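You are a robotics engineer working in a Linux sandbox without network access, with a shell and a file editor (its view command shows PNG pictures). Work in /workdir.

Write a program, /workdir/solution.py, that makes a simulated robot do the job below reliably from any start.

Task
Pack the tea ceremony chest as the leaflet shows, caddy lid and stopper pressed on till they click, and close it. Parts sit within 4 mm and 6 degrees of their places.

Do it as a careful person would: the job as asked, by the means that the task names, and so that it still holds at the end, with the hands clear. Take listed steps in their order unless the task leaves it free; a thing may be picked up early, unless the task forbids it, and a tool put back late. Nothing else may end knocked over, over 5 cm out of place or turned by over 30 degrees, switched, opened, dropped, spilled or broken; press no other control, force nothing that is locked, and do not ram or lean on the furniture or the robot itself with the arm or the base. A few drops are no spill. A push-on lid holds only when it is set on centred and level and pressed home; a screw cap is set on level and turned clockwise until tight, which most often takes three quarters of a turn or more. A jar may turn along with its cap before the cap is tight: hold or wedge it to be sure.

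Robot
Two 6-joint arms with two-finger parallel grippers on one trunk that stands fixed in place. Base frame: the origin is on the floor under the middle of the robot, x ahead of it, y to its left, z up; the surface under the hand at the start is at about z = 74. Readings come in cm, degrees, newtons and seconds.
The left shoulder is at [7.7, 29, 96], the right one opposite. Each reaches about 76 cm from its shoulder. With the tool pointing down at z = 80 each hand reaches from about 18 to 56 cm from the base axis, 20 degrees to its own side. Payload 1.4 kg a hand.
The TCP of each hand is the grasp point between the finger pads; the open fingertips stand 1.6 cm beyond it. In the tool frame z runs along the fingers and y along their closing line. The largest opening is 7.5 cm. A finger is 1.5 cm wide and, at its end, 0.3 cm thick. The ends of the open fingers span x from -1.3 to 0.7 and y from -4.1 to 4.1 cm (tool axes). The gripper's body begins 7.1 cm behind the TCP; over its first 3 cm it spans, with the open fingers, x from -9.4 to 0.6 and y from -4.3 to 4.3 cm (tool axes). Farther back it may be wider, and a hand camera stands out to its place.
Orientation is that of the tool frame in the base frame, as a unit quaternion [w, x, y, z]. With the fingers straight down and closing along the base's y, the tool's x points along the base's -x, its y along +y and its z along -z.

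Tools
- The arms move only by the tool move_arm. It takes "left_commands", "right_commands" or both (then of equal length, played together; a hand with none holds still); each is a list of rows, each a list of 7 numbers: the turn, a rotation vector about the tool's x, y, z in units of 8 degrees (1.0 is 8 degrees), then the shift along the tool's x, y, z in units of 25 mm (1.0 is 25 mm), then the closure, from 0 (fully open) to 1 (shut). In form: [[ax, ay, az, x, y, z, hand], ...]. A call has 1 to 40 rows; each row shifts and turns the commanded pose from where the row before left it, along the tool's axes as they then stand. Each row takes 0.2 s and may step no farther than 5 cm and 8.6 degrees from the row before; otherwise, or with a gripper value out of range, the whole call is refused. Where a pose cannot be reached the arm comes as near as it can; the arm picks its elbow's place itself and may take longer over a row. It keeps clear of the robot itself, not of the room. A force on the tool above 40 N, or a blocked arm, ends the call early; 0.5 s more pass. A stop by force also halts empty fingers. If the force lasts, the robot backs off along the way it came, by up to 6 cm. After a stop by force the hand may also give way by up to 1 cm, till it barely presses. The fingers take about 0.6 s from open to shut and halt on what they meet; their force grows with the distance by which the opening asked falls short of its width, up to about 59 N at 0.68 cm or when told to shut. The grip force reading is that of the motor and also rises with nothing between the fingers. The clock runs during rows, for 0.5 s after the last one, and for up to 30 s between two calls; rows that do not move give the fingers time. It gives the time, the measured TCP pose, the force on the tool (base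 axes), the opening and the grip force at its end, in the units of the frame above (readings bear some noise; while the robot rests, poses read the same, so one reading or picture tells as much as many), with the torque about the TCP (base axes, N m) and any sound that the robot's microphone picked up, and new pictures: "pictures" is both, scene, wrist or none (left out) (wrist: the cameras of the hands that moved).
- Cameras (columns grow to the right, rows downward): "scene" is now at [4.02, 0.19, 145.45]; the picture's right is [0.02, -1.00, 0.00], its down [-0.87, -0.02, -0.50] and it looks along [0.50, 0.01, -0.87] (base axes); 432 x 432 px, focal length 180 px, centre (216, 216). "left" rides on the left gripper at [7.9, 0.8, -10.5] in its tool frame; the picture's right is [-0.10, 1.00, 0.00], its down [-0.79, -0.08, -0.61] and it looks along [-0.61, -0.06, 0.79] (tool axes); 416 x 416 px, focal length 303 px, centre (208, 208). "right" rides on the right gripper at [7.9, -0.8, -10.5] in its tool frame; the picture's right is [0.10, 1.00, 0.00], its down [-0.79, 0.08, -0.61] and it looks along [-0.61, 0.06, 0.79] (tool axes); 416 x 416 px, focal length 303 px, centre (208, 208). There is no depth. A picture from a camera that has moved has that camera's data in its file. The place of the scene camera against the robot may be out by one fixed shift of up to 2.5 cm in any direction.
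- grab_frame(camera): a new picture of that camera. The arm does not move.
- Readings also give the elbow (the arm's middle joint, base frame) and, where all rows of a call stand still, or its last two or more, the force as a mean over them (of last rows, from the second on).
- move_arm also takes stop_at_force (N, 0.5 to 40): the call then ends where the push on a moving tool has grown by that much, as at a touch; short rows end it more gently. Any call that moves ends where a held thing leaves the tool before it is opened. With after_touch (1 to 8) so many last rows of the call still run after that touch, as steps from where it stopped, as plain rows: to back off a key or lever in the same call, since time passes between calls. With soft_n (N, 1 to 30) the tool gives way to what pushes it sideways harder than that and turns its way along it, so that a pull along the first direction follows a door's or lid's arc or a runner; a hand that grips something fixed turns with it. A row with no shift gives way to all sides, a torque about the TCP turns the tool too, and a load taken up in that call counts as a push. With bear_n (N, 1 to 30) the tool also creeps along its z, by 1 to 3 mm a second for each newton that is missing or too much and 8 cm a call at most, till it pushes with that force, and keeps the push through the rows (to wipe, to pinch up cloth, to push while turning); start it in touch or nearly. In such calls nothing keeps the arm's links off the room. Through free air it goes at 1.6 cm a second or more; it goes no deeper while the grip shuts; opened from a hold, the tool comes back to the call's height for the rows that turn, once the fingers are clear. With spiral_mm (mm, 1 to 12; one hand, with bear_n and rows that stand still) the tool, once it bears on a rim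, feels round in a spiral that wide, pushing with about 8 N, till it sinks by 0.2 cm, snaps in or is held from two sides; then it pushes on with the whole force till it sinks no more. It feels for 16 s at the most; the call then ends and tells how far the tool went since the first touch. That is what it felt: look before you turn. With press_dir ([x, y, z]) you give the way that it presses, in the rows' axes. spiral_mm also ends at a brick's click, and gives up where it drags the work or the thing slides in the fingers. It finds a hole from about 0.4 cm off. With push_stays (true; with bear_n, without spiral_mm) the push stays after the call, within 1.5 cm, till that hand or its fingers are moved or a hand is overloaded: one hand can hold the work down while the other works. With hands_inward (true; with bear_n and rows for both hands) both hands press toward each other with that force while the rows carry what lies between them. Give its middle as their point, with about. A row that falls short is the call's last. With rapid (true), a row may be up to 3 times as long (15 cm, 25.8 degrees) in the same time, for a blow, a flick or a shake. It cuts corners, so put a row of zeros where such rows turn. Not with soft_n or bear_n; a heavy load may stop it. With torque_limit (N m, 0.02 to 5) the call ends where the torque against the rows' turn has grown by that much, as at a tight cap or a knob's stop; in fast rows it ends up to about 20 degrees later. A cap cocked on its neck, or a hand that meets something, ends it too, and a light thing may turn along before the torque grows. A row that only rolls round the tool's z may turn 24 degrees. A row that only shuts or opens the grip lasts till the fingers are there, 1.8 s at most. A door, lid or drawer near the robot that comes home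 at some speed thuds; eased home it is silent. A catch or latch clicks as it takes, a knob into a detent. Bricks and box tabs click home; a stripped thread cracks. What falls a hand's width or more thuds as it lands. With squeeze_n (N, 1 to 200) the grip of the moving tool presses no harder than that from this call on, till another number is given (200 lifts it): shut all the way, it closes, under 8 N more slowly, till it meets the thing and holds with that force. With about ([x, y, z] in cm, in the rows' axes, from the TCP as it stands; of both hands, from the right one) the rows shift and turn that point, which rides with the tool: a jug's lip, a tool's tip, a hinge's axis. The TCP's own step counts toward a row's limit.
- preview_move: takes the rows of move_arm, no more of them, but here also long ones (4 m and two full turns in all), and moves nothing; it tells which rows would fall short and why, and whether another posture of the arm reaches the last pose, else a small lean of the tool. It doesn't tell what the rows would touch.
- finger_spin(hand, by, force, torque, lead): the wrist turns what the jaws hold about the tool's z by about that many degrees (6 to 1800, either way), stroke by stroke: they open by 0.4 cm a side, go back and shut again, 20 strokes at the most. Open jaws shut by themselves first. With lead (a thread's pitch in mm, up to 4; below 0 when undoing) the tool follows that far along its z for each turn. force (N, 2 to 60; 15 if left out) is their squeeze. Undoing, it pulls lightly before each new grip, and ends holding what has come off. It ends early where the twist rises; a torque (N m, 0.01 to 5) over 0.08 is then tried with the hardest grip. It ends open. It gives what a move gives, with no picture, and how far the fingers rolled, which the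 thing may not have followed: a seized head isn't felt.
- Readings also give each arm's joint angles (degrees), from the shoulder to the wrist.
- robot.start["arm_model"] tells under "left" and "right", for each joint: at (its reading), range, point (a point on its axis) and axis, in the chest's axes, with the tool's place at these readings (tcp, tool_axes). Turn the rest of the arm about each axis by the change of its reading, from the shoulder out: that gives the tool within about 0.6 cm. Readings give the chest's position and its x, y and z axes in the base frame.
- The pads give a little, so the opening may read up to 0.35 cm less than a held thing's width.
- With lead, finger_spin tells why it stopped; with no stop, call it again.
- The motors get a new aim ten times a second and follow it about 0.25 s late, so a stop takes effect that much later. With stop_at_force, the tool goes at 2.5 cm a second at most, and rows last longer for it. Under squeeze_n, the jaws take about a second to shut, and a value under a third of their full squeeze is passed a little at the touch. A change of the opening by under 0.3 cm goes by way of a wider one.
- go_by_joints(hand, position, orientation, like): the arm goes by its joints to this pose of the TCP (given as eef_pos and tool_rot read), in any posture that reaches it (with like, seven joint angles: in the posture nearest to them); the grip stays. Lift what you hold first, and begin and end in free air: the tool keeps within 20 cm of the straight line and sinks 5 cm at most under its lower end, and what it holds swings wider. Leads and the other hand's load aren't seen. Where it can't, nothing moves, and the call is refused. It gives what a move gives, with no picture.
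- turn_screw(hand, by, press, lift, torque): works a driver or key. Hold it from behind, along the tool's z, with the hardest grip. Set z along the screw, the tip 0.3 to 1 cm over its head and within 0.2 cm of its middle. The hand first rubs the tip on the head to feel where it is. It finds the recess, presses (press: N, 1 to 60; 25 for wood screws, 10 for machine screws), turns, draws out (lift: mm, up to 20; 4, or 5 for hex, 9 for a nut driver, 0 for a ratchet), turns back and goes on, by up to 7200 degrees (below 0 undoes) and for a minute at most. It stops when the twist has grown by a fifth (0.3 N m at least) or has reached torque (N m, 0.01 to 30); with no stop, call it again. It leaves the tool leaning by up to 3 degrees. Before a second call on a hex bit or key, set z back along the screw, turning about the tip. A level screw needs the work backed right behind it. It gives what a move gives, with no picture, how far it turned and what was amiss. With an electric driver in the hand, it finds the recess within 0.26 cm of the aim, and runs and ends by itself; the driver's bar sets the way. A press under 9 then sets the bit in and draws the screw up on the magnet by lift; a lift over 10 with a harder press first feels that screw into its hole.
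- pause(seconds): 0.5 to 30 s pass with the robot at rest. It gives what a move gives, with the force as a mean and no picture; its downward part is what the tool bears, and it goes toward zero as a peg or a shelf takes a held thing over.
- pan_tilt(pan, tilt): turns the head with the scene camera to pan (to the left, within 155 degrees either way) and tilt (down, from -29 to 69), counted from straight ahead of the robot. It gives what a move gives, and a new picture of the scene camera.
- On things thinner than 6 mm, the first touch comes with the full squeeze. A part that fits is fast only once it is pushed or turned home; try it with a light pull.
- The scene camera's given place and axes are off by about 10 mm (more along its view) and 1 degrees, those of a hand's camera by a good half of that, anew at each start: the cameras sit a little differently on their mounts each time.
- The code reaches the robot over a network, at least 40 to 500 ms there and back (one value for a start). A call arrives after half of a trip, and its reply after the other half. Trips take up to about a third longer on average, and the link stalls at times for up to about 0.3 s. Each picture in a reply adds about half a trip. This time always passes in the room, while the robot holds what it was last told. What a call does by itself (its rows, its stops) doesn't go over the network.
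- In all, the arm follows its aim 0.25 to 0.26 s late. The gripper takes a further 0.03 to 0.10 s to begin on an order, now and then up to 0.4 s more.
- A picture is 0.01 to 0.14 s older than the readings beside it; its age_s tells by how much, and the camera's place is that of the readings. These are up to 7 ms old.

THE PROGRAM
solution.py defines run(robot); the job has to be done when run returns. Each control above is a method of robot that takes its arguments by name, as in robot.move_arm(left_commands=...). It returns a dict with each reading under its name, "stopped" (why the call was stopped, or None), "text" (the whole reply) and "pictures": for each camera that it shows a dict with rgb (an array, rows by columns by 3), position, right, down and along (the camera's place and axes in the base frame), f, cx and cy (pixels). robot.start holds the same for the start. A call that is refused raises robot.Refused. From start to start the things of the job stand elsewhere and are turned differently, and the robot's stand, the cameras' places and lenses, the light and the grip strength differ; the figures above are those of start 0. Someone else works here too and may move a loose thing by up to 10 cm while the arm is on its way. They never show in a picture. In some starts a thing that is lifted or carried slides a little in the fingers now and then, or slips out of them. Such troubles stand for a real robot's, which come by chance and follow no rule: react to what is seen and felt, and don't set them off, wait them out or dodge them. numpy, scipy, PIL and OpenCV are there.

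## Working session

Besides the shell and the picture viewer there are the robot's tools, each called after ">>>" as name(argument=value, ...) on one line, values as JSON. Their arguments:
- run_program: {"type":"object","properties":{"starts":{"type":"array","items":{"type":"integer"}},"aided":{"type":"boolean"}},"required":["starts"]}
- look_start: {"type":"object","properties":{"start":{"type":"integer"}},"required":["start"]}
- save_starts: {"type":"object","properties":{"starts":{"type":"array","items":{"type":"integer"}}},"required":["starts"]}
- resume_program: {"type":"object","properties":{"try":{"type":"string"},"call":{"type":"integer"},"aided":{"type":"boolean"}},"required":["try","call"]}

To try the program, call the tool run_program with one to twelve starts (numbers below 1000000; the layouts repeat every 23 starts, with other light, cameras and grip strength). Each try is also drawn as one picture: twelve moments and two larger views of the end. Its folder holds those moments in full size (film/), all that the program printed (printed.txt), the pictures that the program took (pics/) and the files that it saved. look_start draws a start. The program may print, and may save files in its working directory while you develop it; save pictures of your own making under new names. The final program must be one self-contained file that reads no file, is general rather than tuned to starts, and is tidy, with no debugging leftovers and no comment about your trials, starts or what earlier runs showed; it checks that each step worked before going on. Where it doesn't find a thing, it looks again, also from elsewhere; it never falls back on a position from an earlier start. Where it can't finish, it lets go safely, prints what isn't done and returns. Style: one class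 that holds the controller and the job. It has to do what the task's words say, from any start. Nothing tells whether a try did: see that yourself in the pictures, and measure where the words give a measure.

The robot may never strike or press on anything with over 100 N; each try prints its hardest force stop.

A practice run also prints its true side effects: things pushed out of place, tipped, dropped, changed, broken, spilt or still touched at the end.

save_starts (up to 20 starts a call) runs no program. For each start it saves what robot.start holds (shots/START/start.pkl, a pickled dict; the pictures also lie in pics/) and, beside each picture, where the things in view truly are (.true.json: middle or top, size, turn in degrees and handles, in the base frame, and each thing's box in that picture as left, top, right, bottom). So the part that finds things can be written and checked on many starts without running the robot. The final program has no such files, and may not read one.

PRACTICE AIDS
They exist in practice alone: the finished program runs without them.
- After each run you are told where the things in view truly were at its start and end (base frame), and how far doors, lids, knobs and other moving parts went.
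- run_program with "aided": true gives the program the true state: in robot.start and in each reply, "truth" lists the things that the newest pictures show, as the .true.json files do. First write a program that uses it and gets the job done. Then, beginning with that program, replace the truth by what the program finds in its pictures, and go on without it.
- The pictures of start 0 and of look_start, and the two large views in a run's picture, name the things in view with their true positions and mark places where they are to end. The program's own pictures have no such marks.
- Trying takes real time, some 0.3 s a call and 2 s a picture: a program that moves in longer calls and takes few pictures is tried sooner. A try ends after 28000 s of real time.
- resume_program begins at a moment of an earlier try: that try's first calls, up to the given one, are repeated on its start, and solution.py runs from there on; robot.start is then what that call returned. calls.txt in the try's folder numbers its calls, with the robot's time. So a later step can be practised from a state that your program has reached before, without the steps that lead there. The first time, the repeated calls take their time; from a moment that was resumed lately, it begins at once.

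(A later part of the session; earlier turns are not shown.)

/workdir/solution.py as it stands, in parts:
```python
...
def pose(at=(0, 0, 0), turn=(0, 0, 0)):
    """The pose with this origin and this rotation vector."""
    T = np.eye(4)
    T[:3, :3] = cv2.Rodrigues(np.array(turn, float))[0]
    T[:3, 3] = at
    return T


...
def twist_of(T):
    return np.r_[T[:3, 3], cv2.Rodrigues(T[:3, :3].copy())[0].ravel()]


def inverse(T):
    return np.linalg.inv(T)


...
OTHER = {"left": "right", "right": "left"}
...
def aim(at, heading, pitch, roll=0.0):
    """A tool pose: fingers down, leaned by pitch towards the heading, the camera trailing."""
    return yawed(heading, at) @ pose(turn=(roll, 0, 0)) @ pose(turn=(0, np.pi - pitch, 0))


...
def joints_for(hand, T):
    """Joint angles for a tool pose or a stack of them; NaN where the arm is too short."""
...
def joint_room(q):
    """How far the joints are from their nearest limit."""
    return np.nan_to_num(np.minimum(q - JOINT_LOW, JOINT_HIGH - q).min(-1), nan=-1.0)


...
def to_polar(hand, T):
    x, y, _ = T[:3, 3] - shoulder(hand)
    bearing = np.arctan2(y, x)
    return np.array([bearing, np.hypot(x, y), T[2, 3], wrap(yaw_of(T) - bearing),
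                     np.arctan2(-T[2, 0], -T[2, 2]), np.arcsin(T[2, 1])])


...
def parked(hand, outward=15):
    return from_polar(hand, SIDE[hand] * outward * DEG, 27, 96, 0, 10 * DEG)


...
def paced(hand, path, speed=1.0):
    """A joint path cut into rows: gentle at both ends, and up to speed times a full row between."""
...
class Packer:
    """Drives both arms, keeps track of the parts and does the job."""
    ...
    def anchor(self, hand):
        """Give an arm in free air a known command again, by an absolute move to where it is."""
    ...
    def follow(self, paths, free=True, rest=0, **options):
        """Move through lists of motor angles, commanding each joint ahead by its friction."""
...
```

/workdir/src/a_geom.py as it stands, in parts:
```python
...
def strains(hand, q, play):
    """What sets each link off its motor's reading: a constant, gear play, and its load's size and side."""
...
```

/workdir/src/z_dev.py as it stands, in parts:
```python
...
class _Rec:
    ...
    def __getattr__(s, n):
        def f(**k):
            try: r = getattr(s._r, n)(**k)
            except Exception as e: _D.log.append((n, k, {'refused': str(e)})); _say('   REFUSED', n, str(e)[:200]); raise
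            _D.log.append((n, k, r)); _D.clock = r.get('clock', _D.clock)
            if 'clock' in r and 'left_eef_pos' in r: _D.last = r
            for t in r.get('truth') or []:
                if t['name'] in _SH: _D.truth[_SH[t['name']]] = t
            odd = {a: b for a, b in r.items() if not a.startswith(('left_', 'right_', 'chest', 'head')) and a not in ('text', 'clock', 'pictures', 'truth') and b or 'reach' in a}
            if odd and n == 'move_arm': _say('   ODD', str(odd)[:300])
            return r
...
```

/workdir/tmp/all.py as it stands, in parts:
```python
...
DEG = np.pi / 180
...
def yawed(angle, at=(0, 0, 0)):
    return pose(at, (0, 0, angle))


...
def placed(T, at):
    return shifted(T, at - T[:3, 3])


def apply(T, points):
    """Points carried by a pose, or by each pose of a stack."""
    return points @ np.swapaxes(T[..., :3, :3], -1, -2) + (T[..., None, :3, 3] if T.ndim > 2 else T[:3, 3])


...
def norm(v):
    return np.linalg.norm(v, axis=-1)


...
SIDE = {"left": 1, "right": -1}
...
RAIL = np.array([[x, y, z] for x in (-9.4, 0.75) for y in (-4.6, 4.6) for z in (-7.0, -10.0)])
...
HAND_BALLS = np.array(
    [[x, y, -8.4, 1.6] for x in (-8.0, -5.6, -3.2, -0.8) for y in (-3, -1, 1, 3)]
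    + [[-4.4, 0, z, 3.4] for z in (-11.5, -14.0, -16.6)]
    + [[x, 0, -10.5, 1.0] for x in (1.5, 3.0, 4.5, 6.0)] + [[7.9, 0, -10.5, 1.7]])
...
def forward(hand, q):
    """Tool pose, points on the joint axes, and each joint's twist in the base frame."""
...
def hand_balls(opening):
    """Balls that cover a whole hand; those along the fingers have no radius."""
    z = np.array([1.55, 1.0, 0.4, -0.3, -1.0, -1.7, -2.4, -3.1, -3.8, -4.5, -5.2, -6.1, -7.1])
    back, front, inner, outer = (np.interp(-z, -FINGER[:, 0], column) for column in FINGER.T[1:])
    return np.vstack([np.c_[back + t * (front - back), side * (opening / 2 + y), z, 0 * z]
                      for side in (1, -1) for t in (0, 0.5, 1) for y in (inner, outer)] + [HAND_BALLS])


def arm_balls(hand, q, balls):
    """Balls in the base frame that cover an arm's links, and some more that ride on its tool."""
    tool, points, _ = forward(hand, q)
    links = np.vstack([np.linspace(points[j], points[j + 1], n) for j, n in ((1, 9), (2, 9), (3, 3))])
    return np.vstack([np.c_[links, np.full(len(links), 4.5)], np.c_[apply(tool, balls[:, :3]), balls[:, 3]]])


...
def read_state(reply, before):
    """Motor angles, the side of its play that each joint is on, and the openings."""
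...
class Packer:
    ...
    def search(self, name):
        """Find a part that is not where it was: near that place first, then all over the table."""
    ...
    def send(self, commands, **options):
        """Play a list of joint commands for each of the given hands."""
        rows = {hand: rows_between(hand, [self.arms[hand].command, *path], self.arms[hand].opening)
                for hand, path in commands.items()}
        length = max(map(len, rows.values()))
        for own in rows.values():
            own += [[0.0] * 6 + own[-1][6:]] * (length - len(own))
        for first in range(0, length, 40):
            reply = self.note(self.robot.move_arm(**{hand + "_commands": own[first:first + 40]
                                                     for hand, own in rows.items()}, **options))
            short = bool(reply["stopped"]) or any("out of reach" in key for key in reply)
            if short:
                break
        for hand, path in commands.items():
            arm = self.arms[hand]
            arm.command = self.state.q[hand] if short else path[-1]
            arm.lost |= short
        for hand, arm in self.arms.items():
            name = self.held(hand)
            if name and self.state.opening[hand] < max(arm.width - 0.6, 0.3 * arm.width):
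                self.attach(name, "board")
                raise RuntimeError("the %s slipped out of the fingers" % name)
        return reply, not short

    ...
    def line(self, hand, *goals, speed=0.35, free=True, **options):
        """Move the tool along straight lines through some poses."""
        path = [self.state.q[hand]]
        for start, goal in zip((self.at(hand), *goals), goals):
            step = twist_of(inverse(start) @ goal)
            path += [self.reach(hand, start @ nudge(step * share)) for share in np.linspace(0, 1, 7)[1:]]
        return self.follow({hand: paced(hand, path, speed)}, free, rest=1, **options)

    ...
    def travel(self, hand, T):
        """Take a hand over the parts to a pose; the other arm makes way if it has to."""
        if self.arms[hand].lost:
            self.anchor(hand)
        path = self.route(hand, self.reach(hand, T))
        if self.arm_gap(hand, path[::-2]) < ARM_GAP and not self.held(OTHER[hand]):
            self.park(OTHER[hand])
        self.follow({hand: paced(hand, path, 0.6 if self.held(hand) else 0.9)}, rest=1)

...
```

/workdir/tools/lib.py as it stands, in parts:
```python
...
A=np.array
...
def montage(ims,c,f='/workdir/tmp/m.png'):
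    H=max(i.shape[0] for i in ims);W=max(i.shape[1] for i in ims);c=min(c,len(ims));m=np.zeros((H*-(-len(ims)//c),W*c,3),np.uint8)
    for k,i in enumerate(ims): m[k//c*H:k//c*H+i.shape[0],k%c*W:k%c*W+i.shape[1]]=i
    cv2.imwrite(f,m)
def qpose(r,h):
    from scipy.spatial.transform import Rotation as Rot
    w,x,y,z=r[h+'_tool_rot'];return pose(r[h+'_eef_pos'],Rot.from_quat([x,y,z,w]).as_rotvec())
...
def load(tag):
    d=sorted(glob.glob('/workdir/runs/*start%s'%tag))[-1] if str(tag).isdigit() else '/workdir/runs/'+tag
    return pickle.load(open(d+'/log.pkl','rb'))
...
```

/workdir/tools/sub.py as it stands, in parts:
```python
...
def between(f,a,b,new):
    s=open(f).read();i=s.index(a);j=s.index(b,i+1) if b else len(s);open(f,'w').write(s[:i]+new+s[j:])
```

```bash
cd /workdir && cat > tools/meet.py <<'E'
from lib import *
def skel(h,q):
    T,p,_=forward(h,q)
    return dict(up=(p[1],p[2]),fore=(p[2],p[3]),w=(p[3],p[4]),hand=(p[4],T[:3,3]),cam=(apply(T,A([7.9,0,-10.5])),)*2)
def sd(a,b):
    x=np.linspace(*a,30);y=np.linspace(*b,30);return norm(x[:,None]-y).min()
def report(q):
    L,R=skel('left',q['left']),skel('right',q['right'])
    d=sorted((sd(L[a],R[b]),a,b) for a in L for b in R)
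    bl,br=(arm_balls(h,q[h],hand_balls(7.5)) for h in SIDE)
    g=norm(bl[:,None,:3]-br[:,:3])-bl[:,3:]-br[:,3]
    return 'gap %.1f %s '%(g.min(),np.unravel_index(g.argmin(),g.shape))+' '.join('%s-%s %.1f'%(a,b,v) for v,a,b in d[:4]),g.min()
for f in sorted(glob.glob('/workdir/runs/017_*/log.pkl')):
    log=pickle.load(open(f,'rb'));last=-99;ok=[];lastq=None
    for i,(n,k,r) in enumerate(log):
        if n!='move_arm' or 'refused' in r: continue
        q=read_state(r,None).q;s,g=report(q)
        if any('other arm' in str(v) for key,v in r.items() if 'out of reach' in key):
            qq=np.r_[q['left'],q['right']]
            if lastq is None or abs(qq-lastq).max()>3*DEG: print(f[18:25],i,'BLOCK',s.replace('np.int64',''))
            lastq=qq
        else: ok.append((g,i,s.replace('np.int64','')))
    seen=[]
    for g,i,s in sorted(ok):
        if all(abs(i-j)>25 for j in seen) and len(seen)<3: seen.append(i);print('   ok',i,s)
E
cd tools && python meet.py
```

```text
start0/ 191 BLOCK gap 4.7 ((124), (40)) hand-hand 18.4 w-hand 18.7 fore-fore 19.1 w-fore 19.1
   ok 135 gap 0.9 ((175), (45)) cam-hand 11.3 cam-w 11.4 hand-hand 12.5 cam-fore 14.0
   ok 96 gap 1.4 ((176), (45)) cam-hand 11.6 cam-w 11.7 hand-hand 13.1 cam-fore 14.4
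   ok 70 gap 4.3 ((179), (19)) hand-hand 15.3 hand-w 15.3 hand-fore 16.4 w-fore 17.3
start11 75 BLOCK gap 5.2 ((179), (20)) hand-hand 16.5 hand-w 16.9 w-w 18.6 w-hand 18.7
start11 292 BLOCK gap 4.5 ((177), (178)) hand-hand 15.5 w-hand 16.8 w-w 18.2 fore-fore 18.2
start11 358 BLOCK gap 4.3 ((177), (178)) hand-hand 15.6 w-hand 16.7 w-w 17.9 fore-fore 17.9
start11 435 BLOCK gap 4.6 ((124), (28)) hand-hand 15.6 w-hand 16.8 w-w 18.2 fore-fore 18.2
   ok 330 gap 1.8 ((124), (179)) hand-hand 16.3 w-hand 18.0 w-fore 18.0 fore-fore 18.2
   ok 473 gap 2.0 ((124), (179)) hand-hand 16.2 w-hand 17.7 w-fore 17.8 fore-fore 17.9
   ok 396 gap 2.0 ((124), (179)) hand-hand 16.4 w-hand 17.7 w-fore 17.8 fore-fore 17.9
start13 141 BLOCK gap 3.6 ((177), (178)) hand-hand 15.4 w-hand 17.0 hand-w 18.0 w-w 18.0
start13 195 BLOCK gap -0.2 ((193), (46)) fore-fore 11.8 w-fore 11.8 fore-w 12.4 w-w 12.4
   ok 205 gap -0.4 ((193), (46)) fore-fore 11.7 w-fore 11.7 fore-w 12.4 w-w 12.4
   ok 179 gap 1.1 ((124), (178)) hand-hand 15.8 w-fore 17.4 w-hand 17.6 hand-w 17.6
   ok 121 gap 2.8 ((124), (16)) hand-fore 15.8 hand-w 15.8 hand-hand 16.5 w-fore 17.7
start19 69 BLOCK gap 4.0 ((120), (124)) hand-hand 18.1 hand-w 18.2 w-w 18.9 w-hand 19.0
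start19 155 BLOCK gap 1.1 ((19), (46)) hand-hand 11.2 cam-hand 12.9 w-hand 13.3 fore-hand 15.7
   ok 183 gap 0.7 ((123), (124)) cam-hand 12.1 hand-hand 12.4 w-hand 14.7 w-w 16.1
   ok 152 gap 0.9 ((122), (124)) cam-hand 12.7 hand-hand 13.2 w-hand 15.4 hand-w 16.5
   ok 120 gap 2.4 ((119), (45)) hand-hand 15.4 hand-w 17.3 w-hand 18.2 w-w 18.2
```

```bash
cd /workdir && ls runs/017_start13/film runs/017_start0/film; python - <<'E'
import pickle
l=pickle.load(open('runs/017_start0/log.pkl','rb'))
print(l[191][2]['text'])
E
```

```text
runs/017_start0/film:
00_0s.png
01_17s.png
02_40s.png
03_88s.png
04_110s.png
05_132s.png
06_148s.png
07_179s.png
08_213s.png
09_253s.png
10_299s.png
11_347s.png

runs/017_start13/film:
00_0s.png
01_18s.png
02_42s.png
03_91s.png
04_113s.png
05_138s.png
06_156s.png
07_188s.png
08_221s.png
09_261s.png
10_313s.png
11_367s.png
clock: 344.1
left_eef_pos: [33.95, -2.4, 89.2]
left_tool_rot: [0.036, 0.214, 0.975, 0.036]
left_wrist_force: [-2.5, 2.3, -1.7]
left_moment: [0.04, 0.0, 0.06]
left_grip_width: 4.39
left_finger_force: 0.1
left_joint angles: [49.0, 46.8, 0.0, 58.5, 73.9, 95.7, 24.2]
left_elbow: [19.9, 13.89, 114.12]
left hand out of reach, approached as far as the arm can: row 4 (row 4: the arm would meet the other arm; short by 2.1 cm and 7.0 degrees)
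right_eef_pos: [46.63, -17.45, 92.97]
right_tool_rot: [-0.158, 0.751, -0.605, -0.213]
right_wrist_force: [-2.7, 0.3, -0.4]
right_moment: [-0.06, -0.01, -0.02]
right_grip_width: 7.47
right_finger_force: 0.0
right_joint angles: [10.8, 36.8, 0.0, 67.4, 78.0, 59.4, -92.0]
right_elbow: [23.5, -26.59, 117.11]
left joints allow a turn about the tool's z of: [0.0, -90.0]
chest position: [0.03, -0.0, 96.0]
chest axes: [[1.0, 0.0, 0.0], [0.0, 1.0, 0.0], [0.0, 0.0, 1.0]]
head pan, tilt: [0.0, 60.1]
```

View /workdir/runs/017_start0/film.png

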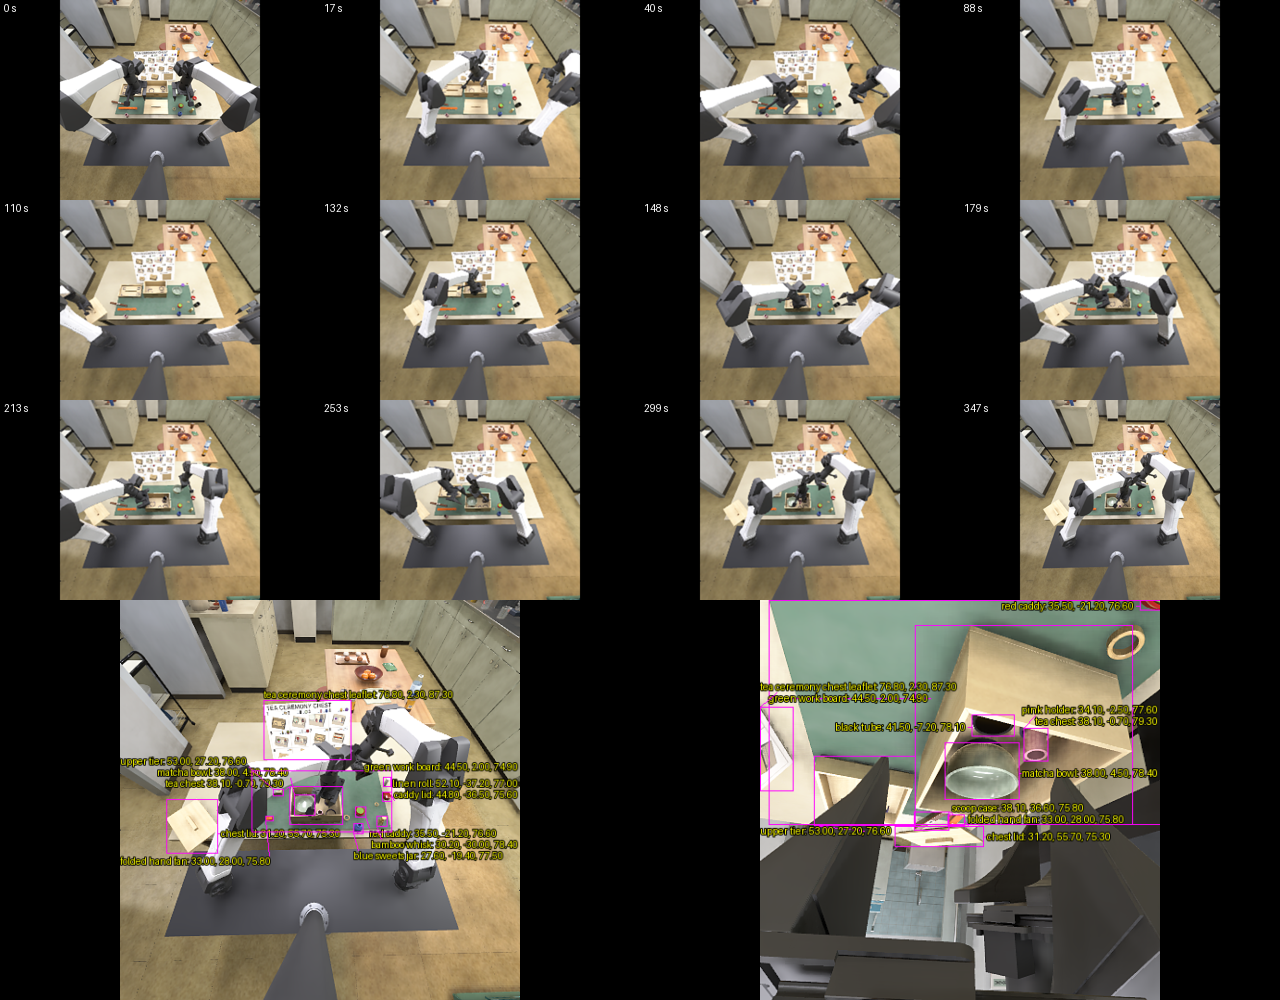

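```bash
cd /workdir && cat > tmp/pv.py <<'E'


import pickle, re
def run(robot):
    P = Packer(robot); rng = np.random.default_rng(1); out = []
    for h in SIDE: P.anchor(h)
    def row(a, b, c):
        s = twist_of(inverse(a) @ b); return np.r_[s[3:] / (8 * DEG), s[:3] / 2.5, c].tolist()
    for opening, N in ((7.5, 700), (1.0, 500)):
        for h in SIDE: P.arms[h].opening = opening
        P.follow({h: paced(h, np.linspace(P.state.q[h], joints_for(h, parked(h)), 12)) for h in SIDE}, rest=3)
        c = 1 - opening / 7.5; n = 0
        while n < N:
            mid = np.array([rng.uniform(30, 50), rng.uniform(-22, 22), 0])
            q = {}
            for h in SIDE:
                at = mid + [rng.uniform(-12, 12), rng.uniform(-8, 8), rng.uniform(78, 100)]
                b = to_polar(h, pose(at))[0]
                q[h] = joints_for(h, aim(at, b + rng.uniform(-105, 105) * DEG, rng.uniform(-30, 50) * DEG))
            if min(joint_room(q[h]) for h in SIDE) < 4 * DEG: continue
            m = list(SIDE)[n % 2]; o = OTHER[m]
            ob = arm_balls(o, q[o], hand_balls(opening))
            def gap(x):
                b = arm_balls(m, x, hand_balls(opening)); return (norm(b[:, None, :3] - ob[:, :3]) - b[:, 3:] - ob[:, 3]).min()
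            x = q[m].copy(); x[0] = -20 * DEG
            while gap(x) > 11 and x[0] < 80 * DEG: x[0] += 3 * DEG
            if x[0] > 78 * DEG or x[0] < -19 * DEG: continue
            rows = {h: [] for h in SIDE}; zero = [0.0] * 6 + [c]
            for h, goal in ((o, q[o]), (m, x)):
                T = [forward(h, y)[0] for y in np.linspace(P.arms[h].command, goal, 5)]
                rows[h] += [row(a, b, c) for a, b in zip(T, T[1:])]
            path = [x + np.r_[0.7 * k * DEG, np.zeros(5)] for k in range(37)]
            T = [forward(m, y)[0] for y in path]
            rows[m] += [row(a, b, c) for a, b in zip(T, T[1:])]; rows[o] += [zero] * 36
            try: r = robot.preview_move(left_commands=rows['left'], right_commands=rows['right'])['text']
            except robot.Refused as e: r = 'REF ' + str(e)
            if n < 2: print(r[:500])
            out.append((opening, m, path, q[o], r)); n += 1
    pickle.dump(out, open('pv.pkl', 'wb'))
E
cat src/[a-y]_*.py tmp/pv.py > solution.py && python -m py_compile solution.py
```

```text
(no output)
```

>>> run_program(starts=[0])

```text
start 0: the program ran to its end; ended at 244 s after 1204 calls; force stops 0; side effects: none; picture: runs/018_start0/film.png
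truly, at the start (base frame, cm): tea chest middle [53.0, 2.0, 79.3], turned -90.0 degrees; matcha bowl middle [50.7, -19.8, 77.8], turned -92.0 degrees; purple pad middle [61.2, -28.2, 75.4], turned -44.0 degrees; red caddy middle [35.5, -21.2, 76.6], turned -111.0 degrees; black tube middle [36.3, -37.4, 76.9], turned 83.0 degrees; bamboo whisk middle [30.2, -30.0, 78.4], turned -21.0 degrees; blue sweets jar middle [27.6, -19.4, 77.5], turned 174.0 degrees; pink holder middle [26.1, 27.4, 76.0], turned -70.0 degrees; linen roll middle [52.1, -37.2, 77.0], turned 94.0 degrees; upper tier middle [53.0, 27.2, 76.6], turned -90.0 degrees; scoop case middle [38.1, 36.6, 75.8], turned 78.0 degrees; folded hand fan middle [33.0, 28.0, 75.8], turned -90.0 degrees; chest lid middle [35.0, 2.0, 76.3], turned -90.0 degrees; caddy lid middle [44.8, -36.5, 75.6], turned 123.0 degrees; straw stopper middle [63.8, -33.7, 75.1], turned -162.0 degrees; green work board middle [44.5, 2.0, 74.9], turned -90.0 degrees
truly, at the end (base frame, cm): tea chest middle [53.0, 2.0, 79.3], turned -90.0 degrees; matcha bowl middle [50.7, -19.8, 77.8], turned -92.0 degrees; purple pad middle [61.2, -28.2, 75.4], turned -44.0 degrees; red caddy middle [35.5, -21.2, 76.6], turned -111.0 degrees; black tube middle [36.3, -37.4, 76.9], turned 83.0 degrees; bamboo whisk middle [30.2, -30.0, 78.4], turned -21.0 degrees; blue sweets jar middle [27.6, -19.4, 77.5], turned 174.0 degrees; pink holder middle [26.1, 27.4, 76.0], turned -70.0 degrees; linen roll middle [52.1, -37.2, 77.0], turned 94.0 degrees; upper tier middle [53.0, 27.2, 76.6], turned -90.0 degrees; scoop case middle [38.1, 36.6, 75.8], turned 78.0 degrees; folded hand fan middle [33.0, 28.0, 75.8], turned -90.0 degrees; chest lid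 middle [35.0, 2.0, 76.3], turned -90.0 degrees; caddy lid middle [44.8, -36.5, 75.6], turned 123.0 degrees; straw stopper middle [63.8, -33.7, 75.1], turned -162.0 degrees; green work board middle [44.5, 2.0, 74.9], turned -90.0 degrees
every row is in reach
right hand would fall short: row 22, 23, 24, 25, 26, 27, 28, 29, 30, 31, 32, 33, 34, 35, 36, 37, 38, 39, 40 (row 22: the arm would meet the other arm; short by 0.9 cm and 1.0 degrees; another posture of the arm reaches the last pose)
left hand would fall short: row 39, 40 (row 39: the arm would meet the other arm; short by 0.6 cm and 1.0 degrees; another posture of the arm reaches the last pose)
right hand would fall short: row 29, 30, 31, 32, 33, 34, 35, 36, 37, 38, 39, 40 (row 29: the arm would meet the other arm; short by 0.7 cm and 1.0 degrees; another posture of the arm reaches the last pose)
```

```bash
cd /workdir && cat > tools/meet2.py <<'E'
from lib import *
import re,collections
D=pickle.load(open('/workdir/runs/018_start0/pv.pkl','rb'))
B=[];cnt=collections.Counter()
for op,m,path,qo,r in D:
    f=re.search(m+r' hand would fall short: row (\d+).*?\(row \d+: ([^;]*);',r)
    cnt[f.group(2) if f else r[:30]]+=1
    if f and 'other arm' in f.group(2) and int(f.group(1))>5 and OTHER[m]+' hand would' not in r:
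        k=int(f.group(1))-4;B.append((op,{m:(path[k]+path[k-1])/2,OTHER[m]:qo}))
print(cnt,len(B))
pickle.dump(B,open('/workdir/tmp/B.pkl','wb'))
res=collections.defaultdict(list)
for op,q in B:
    bl,br=(arm_balls(h,q[h],hand_balls(op)) for h in SIDE)
    g=norm(bl[:,None,:3]-br[:,:3])-bl[:,3:]-br[:,3];i,j=np.unravel_index(g.argmin(),g.shape)
    nm=lambda i:'up' if i<9 else 'fore' if i<18 else 'w' if i<21 else 'fing' if i<177 else 'rail' if i<193 else 'motor' if i<196 else 'cam'
    res[(op,*sorted([nm(i),nm(j)]))].append(g.min())
for k in sorted(res): print(k,len(res[k]),np.percentile(res[k],[0,25,50,75,100]))
E
cd tools && python meet2.py
```

```text
Counter({'the arm would meet the other arm': 915, 'every row is in reach': 273, 'right hand would fall short: r': 7, 'left hand would fall short: ro': 3, "the arm would meet the robot's body": 2}) 903
(1.0, 'cam', 'cam') 2 [1.1  1.33 1.56 1.79 2.02]
(1.0, 'cam', 'fing') 15 [-1.21 -0.58  1.26  2.73  3.8 ]
(1.0, 'cam', 'fore') 6 [-0.83 -0.51  0.13  0.53  1.44]
(1.0, 'cam', 'motor') 1 [-3.9 -3.9 -3.9 -3.9 -3.9]
(1.0, 'cam', 'rail') 29 [-2.52 -1.24  1.52  3.17  6.76]
(1.0, 'cam', 'w') 25 [-1.12  0.17  1.81  4.26  5.87]
(1.0, 'fing', 'fing') 3 [0.73 1.17 1.62 1.63 1.64]
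(1.0, 'fing', 'fore') 10 [-2.32 -0.01  0.67  1.26  2.51]
(1.0, 'fing', 'rail') 50 [-1.32 -0.63  0.92  2.61  5.45]
(1.0, 'fing', 'w') 22 [-0.52  0.43  1.97  3.55  6.5 ]
(1.0, 'fore', 'fore') 28 [-2.52 -0.67  0.77  2.78  4.79]
(1.0, 'fore', 'rail') 29 [-2.21  0.02  1.09  3.38  7.64]
(1.0, 'fore', 'w') 36 [-0.13  3.37  3.79  4.57  9.01]
(1.0, 'motor', 'rail') 2 [-2.76 -2.59 -2.43 -2.26 -2.09]
(1.0, 'rail', 'rail') 43 [-2.69 -0.79  0.76  2.4   4.45]
(1.0, 'rail', 'w') 69 [-1.4   0.46  2.3   3.74  5.55]
(1.0, 'up', 'w') 1 [7.39 7.39 7.39 7.39 7.39]
(1.0, 'w', 'w') 6 [2.91 4.16 4.27 4.63 4.94]
(7.5, 'cam', 'cam') 3 [-2.04 -1.11 -0.18  0.92  2.02]
(7.5, 'cam', 'fing') 39 [-1.47 -0.27  0.71  1.34  6.13]
(7.5, 'cam', 'fore') 3 [-0.58 -0.04  0.5   0.5   0.51]
(7.5, 'cam', 'motor') 6 [-2.8  -2.41 -1.93 -1.67  0.68]
(7.5, 'cam', 'rail') 22 [-2.97 -1.81 -0.93  0.91  2.99]
(7.5, 'cam', 'w') 26 [-1.93  1.    1.88  5.27  6.29]
(7.5, 'fing', 'fing') 54 [0.23 0.96 1.88 3.31 4.99]
(7.5, 'fing', 'fore') 64 [-3.22  0.04  0.69  2.43  7.89]
(7.5, 'fing', 'motor') 13 [-2.27 -1.84 -0.73  0.61  1.9 ]
(7.5, 'fing', 'rail') 98 [-1.38 -0.94 -0.05  0.85  4.06]
(7.5, 'fing', 'up') 2 [1.73 1.89 2.05 2.22 2.38]
(7.5, 'fing', 'w') 127 [-1.93  0.13  1.75  3.61  5.96]
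(7.5, 'fore', 'fore') 15 [-2.98 -0.65  2.54  3.31  4.72]
(7.5, 'fore', 'rail') 4 [-0.64  0.47  0.95  1.12  1.31]
(7.5, 'fore', 'up') 1 [4.1 4.1 4.1 4.1 4.1]
(7.5, 'fore', 'w') 10 [2.02 3.05 3.76 4.   8.82]
(7.5, 'motor', 'rail') 2 [-3.57 -2.81 -2.05 -1.29 -0.52]
(7.5, 'rail', 'rail') 19 [-2.76 -2.11 -1.55 -1.19  0.43]
(7.5, 'rail', 'w') 14 [-0.64  1.68  2.77  3.56  5.33]
(7.5, 'w', 'w') 4 [1.2  2.32 3.09 3.89 5.13]
```

```bash
cd /workdir && cat > tools/meet3.py <<'E'
from lib import *
import re
from scipy.optimize import least_squares
D=pickle.load(open('/workdir/runs/018_start0/pv.pkl','rb'));B=pickle.load(open('/workdir/tmp/B.pkl','rb'))
def frames(h,q):
    T,p,_=forward(h,q);s=SIDE[h];Y=yawed(-s*q[0])
    F=[placed(Y@pose(turn=(0,q[1:j+1].sum(),0)),p[j]) for j in (1,2,3)]
    F.append(placed(F[-1]@pose(turn=(-s*(q[4]-np.pi/2),0,0)),p[4]));return np.array(F+[T])
free=[]
for op,m,path,qo,r in D:
    f=re.search(r'short: row (\d+)',r);k=int(f.group(1))-5 if f else 36
    free+=[{m:path[j],OTHER[m]:qo} for j in ([k-4] if f else [18,27,36]) if j>0]
Q=[q for _,q in B]+free;nb=len(B)
FL,FR=(np.array([frames(h,q[h]) for q in Q]) for h in SIDE)
# free-space carving: for grid points in each link frame, least distance to the other hand's known points
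known=np.vstack([hand_balls(1.0)[:-len(HAND_BALLS):5,:3],RAIL,[[7.9,0,-10.5]]])
ims=[]
for link in (1,2,3,4):
    P=np.vstack([apply(inverse(a[:,link])@b[:,4],known).reshape(-1,3) for a,b in((FL,FR),(FR,FL))])
    for u,v,w,c in ((0,2,1,0),(1,2,0,[0,-4,0,0,-4.4][link]),(1,2,0,[0,-8,-5,-5,-8][link])):
        im=np.full((320,240,3),255,np.uint8);z0=[0,15,4,4,-8][link]
        for g in range(-30,40,5): cv2.line(im,(120+8*g,0),(120+8*g,320),(200,200,200) if g else (0,0,255));cv2.line(im,(0,160-8*(g-z0)),(240,160-8*(g-z0)),(200,200,200) if g else (0,0,255))
        for p in P[abs(P[:,w]-c)<2.5]: cv2.circle(im,(int(120+8*p[u]),int(160-8*(p[v]-z0))),1,(0,0,0),-1)
        ims.append(im)
montage(ims,6)
links=[0,0,1,1,1,1,1,1,2,2,2,2,3,3,4,4,4,4,4,4,4,4]
x0=A([[0,0,13,5],[0,0,26,5],[-4,0,3,4.5],[-6,0,8,4.5],[-6,0,12,4.5],[-6,0,16,4.5],[-6,0,20,4.5],[-6,0,24,4.5],[0,3,3,4],[0,-3,3,4],[-5,0,7,4],[5,0,7,4],[0,0,0,3],[0,0,3,3],
 [-4.4,0,-12,3.4],[-7,0,-8,3],[-2,0,-8,3],[-4,3,-7,3],[-4,-3,-7,3],[-1,0,-2,2],[7.9,0,-10.5,2],[3,0,-10.5,2]],float)
def gap(x):
    x=x.reshape(-1,4);h=np.c_[x[:,:3],np.ones(len(x))]
    a,b=(np.einsum('nkij,kj->nki',F[:,links],h)[...,:3] for F in (FL,FR))
    return (norm(a[:,:,None]-b[:,None])-x[:,3:]-x[:,3]).reshape(len(a),-1).min(1)
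def res(x):
    g=gap(x);return np.r_[g[:nb],np.minimum(g[nb:],0),0.05*(x-x0.ravel())]
r=least_squares(res,x0.ravel(),max_nfev=25,loss='soft_l1');g=gap(r.x)
print(np.c_[links,r.x.reshape(-1,4)].round(1),np.percentile(g[:nb],[0,1,10,50,90,99,100]),np.percentile(g[nb:],[0,1]))
E
cd tools && time python meet3.py
```

```text
[[  0.   -0.2  -0.3  12.9   4.7]
 [  0.   -0.2   0.   27.5   7. ]
 [  1.   -4.6   3.3   2.8   5. ]
 [  1.   -6.6  -2.1   3.5   5.8]
 [  1.   -7.   -0.1  12.8   2.9]
 [  1.   -6.1   0.2  16.5   2.9]
 [  1.   -3.7  -0.2  18.6   2.6]
 [  1.   -6.3   0.1  24.8   4.7]
 [  2.    0.6   2.8   3.8   1.6]
 [  2.   -0.6  -1.2   3.9   3. ]
 [  2.   -6.9  -0.1   7.5   3.5]
 [  2.    1.6  -0.1   0.7   3.7]
 [  3.    0.9   0.2  -1.4   2.4]
 [  3.    0.1   0.1   2.1   2.8]
 [  4.    1.2  -0.3 -12.5   0.9]
 [  4.   -9.4   0.1  -6.6   0.9]
 [  4.   -1.9  -2.1 -10.    0.6]
 [  4.   -7.3   5.8  -5.5   1.1]
 [  4.   -8.   -6.   -5.1   0.7]
 [  4.   -1.    1.1  -0.8   1.8]
 [  4.    8.8   0.2 -11.9   1. ]
 [  4.    1.5  -3.   -8.6   1.4]] [-3.08 -1.59 -0.7   0.03  0.92  2.41  3.83] [-3.22 -0.96]
real	1m22.961s
user	1m11.536s
sys	0m10.137s
```

View /workdir/tmp/m.png

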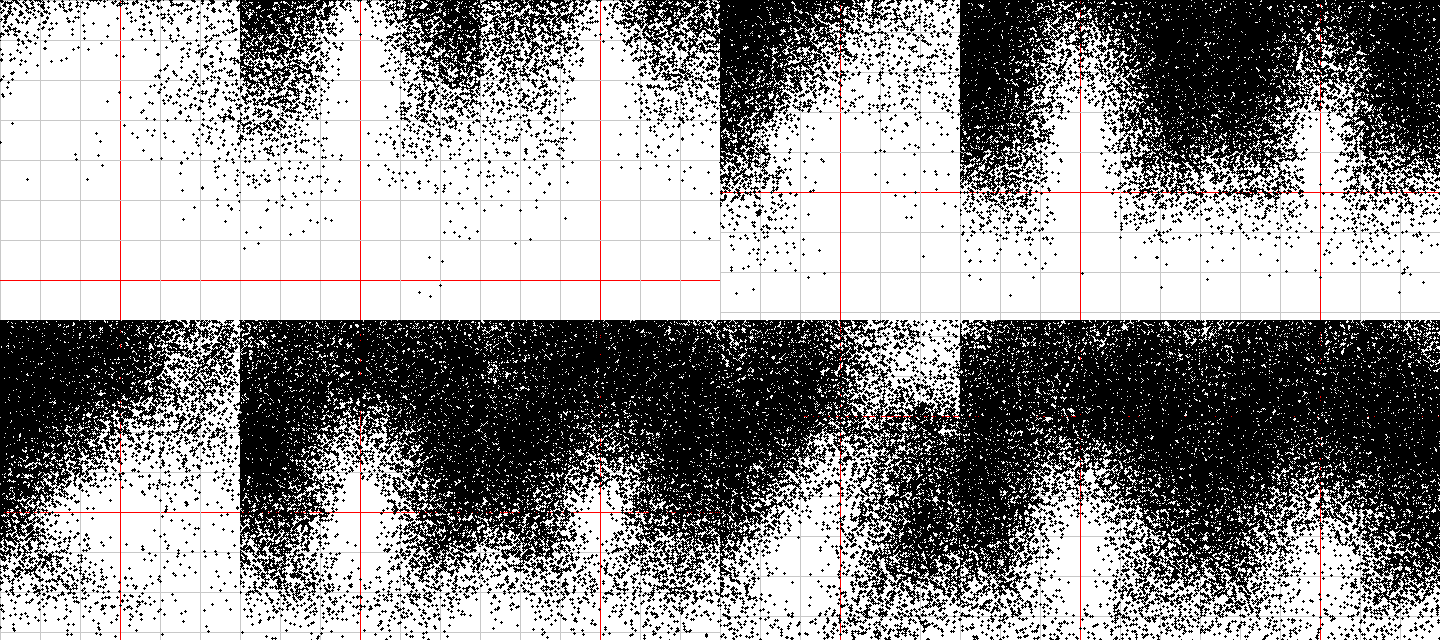

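```bash
cd /workdir/src && PYTHONPATH=../tools python - <<'E'
from sub import *
between('a_geom.py','def arm_balls','# --------------------------------------------------------------------------------- shapes','''def arm_balls(hand, q, balls):
    """Balls in the base frame that cover an arm's links, and some more that ride on its tool."""
    tool, points, twists = forward(hand, q)
    fore = points[3] - points[2]
    knee = points[2] + 0.172 * fore - 0.203 * np.cross(twists[3:, 2], fore)
    motor = points[4] + 6.9 * SIDE[hand] * twists[3:, 4]
    links = [(points[1], points[2], 9, 4.5), (points[2], knee, 2, 6.0), (knee, points[3], 9, 3.3),
             (points[3], points[3], 1, 4.6), (points[3], points[4], 3, 3.2), (points[3], motor, 4, 3.6), (points[4], motor, 3, 3.3)]
    return np.vstack([np.c_[np.linspace(a, b, count), np.full(count, radius)] for a, b, count, radius in links]
                     + [np.c_[apply(tool, balls[:, :3]), balls[:, 3]]])


''')
E
cat ../tools/sub.py; grep -n "shapes" a_geom.py; cd ../tools; sed -i "s/arm_balls(h,q\[h\],hand_balls(op))/arm_balls(h,q[h],hand_balls(7.5))/; s/nm=lambda i:.*/nm=lambda i:'up' if i<11 else 'fore' if i<21 else 'w' if i<31 else 'fing' if i<187 else 'rail' if i<203 else 'motor' if i<206 else 'cam'/; s/res\[(op,\*sorted/res[(0,*sorted/" meet2.py; python meet2.py
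```

```text
import os;os.chdir('/workdir/src')
def sub(f,a,b):
    s=open(f).read();assert s.count(a)>=1,(f,a);open(f,'w').write(s.replace(a,b))
def between(f,a,b,new):
    s=open(f).read();i=s.index(a);j=s.index(b,i+1) if b else len(s);open(f,'w').write(s[:i]+new+s[j:])
214:# --------------------------------------------------------------------------------- shapes
Counter({'the arm would meet the other arm': 915, 'every row is in reach': 273, 'right hand would fall short: r': 7, 'left hand would fall short: ro': 3, "the arm would meet the robot's body": 2}) 903
(0, 'cam', 'cam') 2 [-2.04 -1.58 -1.11 -0.64 -0.18]
(0, 'cam', 'fing') 29 [-1.47 -0.85 -0.21  0.14  1.11]
(0, 'cam', 'fore') 3 [-0.93 -0.87 -0.8  -0.2   0.4 ]
(0, 'cam', 'motor') 10 [-3.9  -2.41 -1.71 -0.99  0.68]
(0, 'cam', 'rail') 26 [-2.97 -1.94 -1.38 -1.08 -0.12]
(0, 'cam', 'w') 62 [-2.52 -1.06 -0.11  0.38  1.8 ]
(0, 'fing', 'fing') 6 [0.22 0.33 0.42 0.7  1.2 ]
(0, 'fing', 'fore') 56 [-2.73 -0.16  0.4   0.91  1.67]
(0, 'fing', 'motor') 29 [-2.27 -1.83 -1.1  -0.35  1.36]
(0, 'fing', 'rail') 81 [-1.38 -1.11 -0.81 -0.4   0.84]
(0, 'fing', 'up') 4 [0.08 0.19 0.55 0.97 1.24]
(0, 'fing', 'w') 180 [-3.08 -0.95 -0.21  0.28  1.77]
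(0, 'fore', 'fore') 6 [-0.17  0.09  0.17  0.21  0.22]
(0, 'fore', 'rail') 4 [-0.    0.55  0.81  0.96  1.21]
(0, 'fore', 'up') 3 [1.44 1.6  1.76 2.11 2.47]
(0, 'fore', 'w') 154 [-1.38 -0.36  0.04  0.34  1.19]
(0, 'motor', 'rail') 4 [-3.57 -2.96 -2.43 -1.7  -0.52]
(0, 'motor', 'w') 52 [-1.82 -0.97 -0.52  0.12  1.65]
(0, 'rail', 'rail') 25 [-2.76 -2.3  -2.04 -1.43 -0.7 ]
(0, 'rail', 'w') 61 [-1.71 -0.7  -0.33  0.27  1.9 ]
(0, 'up', 'w') 24 [0.07 0.76 1.52 1.99 2.4 ]
(0, 'w', 'w') 82 [-2.01 -0.92 -0.41  0.02  0.8 ]
```

```bash
cd /workdir/tools && cat > steps.py <<'E'
from lib import *
# steps.py run hand first last : commanded joints vs reached, from the rows in the log
def commands(log,h):
    T=None;out={}
    for i,(n,k,r) in enumerate(log):
        if 'refused' in r: continue
        if n=='go_by_joints' and k['hand']==h: T=qpose({h+'_eef_pos':k['position'],h+'_tool_rot':k['orientation']},h)
        if n=='move_arm' and h+'_commands' in k and T is not None:
            for row in k[h+'_commands']: T=T@pose(A(row[3:6])*2.5,A(row[:3])*8*DEG)
            q=read_state(r,None).q[h]
            if r['stopped'] or any('out of reach' in key for key in r): T=forward(h,q)[0]
            out[i]=(joints_for(h,T),q)
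    return out
if __name__=='__main__':
    log=load(sys.argv[1]);h=sys.argv[2];C=commands(log,h);q0=None
    for i in range(int(sys.argv[3]),int(sys.argv[4])+1):
        if i in C:
            c,q=C[i];q0=q if q0 is None else q0
            print(i,'q',(q-q0)/DEG,'c-q',(c-q)/DEG,'p',forward(h,q)[0][:3,3]-forward(h,q0)[0][:3,3])
    print(q0/DEG)
E
python steps.py 017_start0 left 152 172; python steps.py 017_start0 right 109 129
```

```text
152 q [0. 0. 0. 0. 0. 0.] c-q [ 0.19  1.16  0.21 -0.39  0.47 -0.04] p [0. 0. 0.]
155 q [-0.01  1.22 -0.21 -0.02  0.   -0.1 ] c-q [-0.02  0.53  0.22 -1.09  0.02 -0.62] p [-0.12  0.15 -0.78]
156 q [-0.01  1.17 -0.29 -0.67 -0.1  -0.1 ] c-q [-0.03 -0.05  0.09 -1.01  0.13 -0.79] p [ 0.08 -0.11 -0.77]
157 q [ 0.05  1.26 -0.39 -0.73 -0.02 -0.69] c-q [-0.08  0.61  0.11 -0.28 -0.05 -0.83] p [ 0.12 -0.12 -0.8 ]
158 q [ 0.04  1.22 -0.35 -0.37 -0.01 -0.69] c-q [-0.02 -0.02 -0.03  0.29  0.02 -0.24] p [ 0.02  0.   -0.76]
159 q [ 0.    1.22 -0.52 -0.64 -0.1  -0.7 ] c-q [ 0.   -0.06  0.18 -0.81  0.11 -0.23] p [ 0.16 -0.15 -0.72]
160 q [-0.03  1.23 -0.63  0.05  0.01 -0.7 ] c-q [-0.   -0.07  0.11  0.   -0.09 -0.23] p [ 0.04  0.06 -0.64]
161 q [ 0.02  1.2  -0.91 -0.01 -0.01  0.  ] c-q [-0.08 -0.03  0.29 -0.87  0.04  0.2 ] p [ 0.12 -0.16 -0.53]
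162 q [ 0.04  1.61 -1.27  0.12 -0.01 -0.89] c-q [-0.04  0.58  0.37 -0.56  0.03 -0.51] p [ 0.16 -0.13 -0.68]
165 q [ 0.07  1.57 -1.22  0.13  0.27 -0.09] c-q [-0.06 -0.03 -0.04  0.34  0.44  0.4 ] p [ 0.17 -0.13 -0.67]
166 q [ 0.03  1.57 -1.22  0.69  0.19 -0.1 ] c-q [ 0.01 -0.08  0.01  0.08  0.12 -0.04] p [ 0.01  0.05 -0.63]
167 q [ 0.04  1.6  -1.56  0.34  0.19 -0.09] c-q [-0.04 -0.1   0.35 -0.78  0.04 -0.06] p [ 0.23 -0.2  -0.56]
168 q [-0.    1.69 -1.62  0.78  0.3   0.1 ] c-q [ 0.01  0.73  0.07 -0.01  0.45  0.42] p [ 0.15 -0.04 -0.57]
169 q [-0.07  2.01 -1.76  0.73  0.19  0.21] c-q [ 0.04  0.57  0.15 -0.34  0.15  0.56] p [ 0.17 -0.05 -0.75]
170 q [-0.    1.98 -1.89  0.93  0.2   0.3 ] c-q [-0.1  -0.05  0.14 -0.09  0.02  0.63] p [ 0.13 -0.08 -0.67]
171 q [-0.    1.98 -1.88  0.84  0.2  -0.  ] c-q [-0.03  0.66 -0.   -0.35  0.04 -0.49] p [ 0.16 -0.08 -0.68]
172 q [ 0.03  1.96 -1.89  0.83  0.19 -0.  ] c-q [-0.06 -0.01  0.02  0.06  0.05  0.07] p [ 0.15 -0.11 -0.66]
[46.98 49.79 71.13 59.44 95.81 27.09]
109 q [0. 0. 0. 0. 0. 0.] c-q [ 0.02 -0.23  0.01 -0.23 -0.4   0.41] p [0. 0. 0.]
112 q [ 0.02 -0.05  0.06 -0.02 -0.01 -0.4 ] c-q [-0.04 -1.1  -0.04 -0.22 -0.32 -0.27] p [-0.   -0.02  0.01]
113 q [ 0.06 -0.1   0.22 -0.17  0.01 -0.8 ] c-q [-0.07 -1.47 -0.15 -0.08 -0.34 -0.1 ] p [-0.01 -0.03 -0.02]
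114 q [ 0.06 -0.13  0.2  -0.09  0.01 -0.8 ] c-q [-0.02 -1.93  0.04 -0.32 -0.32  0.15] p [-0.02 -0.04  0.01]
115 q [ 0.09 -0.73  0.23 -0.06  0.9  -0.1 ] c-q [-0.06 -1.72 -0.02 -0.27 -0.16  0.6 ] p [ 0.18 -0.1   0.45]
116 q [ 0.09 -0.66  0.27 -0.1   0.3   0.2 ] c-q [-0.01  0.4  -0.02 -0.19 -0.87  0.61] p [0.04 0.03 0.39]
117 q [ 0.07 -0.65  0.18  0.11  0.41 -0.1 ] c-q [-0.01 -0.66  0.1  -0.45 -0.17  0.05] p [ 0.05 -0.05  0.41]
118 q [ 0.02 -0.69  0.26  0.21  0.29  0.3 ] c-q [ 0.03 -0.62 -0.06 -0.33 -0.4   0.64] p [-0.02 -0.08  0.41]
119 q [ 0.   -0.68  0.26 -0.15  0.3   0.2 ] c-q [-0.01 -0.67  0.01 -0.74 -0.53  0.05] p [ 0.11 -0.    0.41]
122 q [-0.01 -0.38  0.28 -0.07  0.3   0.5 ] c-q [-0.01  0.37 -0.01 -0.24 -0.52  0.44] p [ 0.01 -0.07  0.17]
123 q [ 0.05 -0.49  0.29 -0.07  0.31  0.5 ] c-q [-0.09 -1.73  0.01 -0.18 -0.53  0.25] p [-0.01 -0.02  0.25]
124 q [ 0.07 -0.46  0.27  0.01  0.41  0.5 ] c-q [-0.04 -0.71  0.03 -0.24 -0.13  0.24] p [-0.02 -0.05  0.23]
125 q [ 0.07 -0.71  0.36  0.07  0.41  0.3 ] c-q [-0.02 -1.63 -0.07 -0.23 -0.5   0.08] p [-0.02 -0.07  0.38]
126 q [ 0.11 -0.56  0.48 -0.48  0.39  0.3 ] c-q [-0.06  0.36 -0.11 -0.42 -0.48  0.26] p [0.05 0.04 0.23]
127 q [ 0.12 -0.36  0.52 -0.35  0.39  0.  ] c-q [-0.03  0.24 -0.02 -0.14 -0.49 -0.01] p [-0.04 -0.05  0.05]
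128 q [ 0.09 -0.46  0.49  0.22  0.6   0.3 ] c-q [ 0.01 -1.79  0.04 -0.58 -0.21  0.41] p [-0.15 -0.23  0.12]
129 q [ 0.1  -0.54  0.52  0.14  0.6   0.6 ] c-q [-0.04 -1.91 -0.02 -0.77 -0.53  0.52] p [-0.15 -0.18  0.17]
[39.92 45.35 77.72 41.79 84.39 -2.1 ]
```

```bash
cd /workdir/tools && sed -i 's/(points\[2\], knee, 2, 6.0)/(points[2], knee, 2, 6.5)/' ../src/a_geom.py && cat > lagdata.py <<'E'
from lib import *
def moves(log,h):
    T=None;out=[];qb=None
    for i,(n,k,r) in enumerate(log):
        if 'refused' in r or h+'_eef_pos' not in r: continue
        q=read_state(r,None).q[h]
        if n=='go_by_joints' and k['hand']==h: T=qpose({h+'_eef_pos':k['position'],h+'_tool_rot':k['orientation']},h)
        if n=='move_arm' and h+'_commands' in k and T is not None:
            C=[joints_for(h,T)]
            for row in k[h+'_commands']: T=T@pose(A(row[3:6])*2.5,A(row[:3])*8*DEG);C.append(joints_for(h,T))
            if r['stopped'] or any('out of reach' in key for key in r): break
            out.append(Record(i=i,C=A(C),q=q,qb=qb,held=row[6]>.999,load=strains(h,q,np.zeros(6))[2]))
        qb=q
    return out
if __name__=='__main__':
    ims=[]
    for tag in sys.argv[1:]:
      log=load(tag)
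      for h in SIDE:
        M=moves(log,h)
        for j in range(6):
            im=np.full((200,240,3),255,np.uint8);sx=[1,10,15,80,150,300][j]
            for g in range(-2,3): cv2.line(im,(0,100-45*g),(240,100-45*g),(200,200,200))
            cv2.line(im,(120,0),(120,200),(200,200,200))
            for m in M:
                d=(m.q-m.qb)[j]/DEG;lag=(m.C[-1]-m.q)[j]/DEG;dc=np.diff(m.C[:,j]);mono=abs(dc.sum())>.9*abs(dc).sum()
                if abs(d)>.13 and mono: cv2.circle(im,(int(120+sx*m.load[j]+(m.q[0]/DEG if j==0 else 0)),int(100-45*lag)),3 if abs(d)>1.5 else 1,((0,0,255) if not m.held else (0,170,255)) if d>0 else ((255,0,0) if not m.held else (0,170,0)),1 if abs(d)>1.5 else 2)
            ims.append(im)
    montage(ims,6)
E
python lagdata.py 017_start0 017_start13
```

```text
(no output)
```

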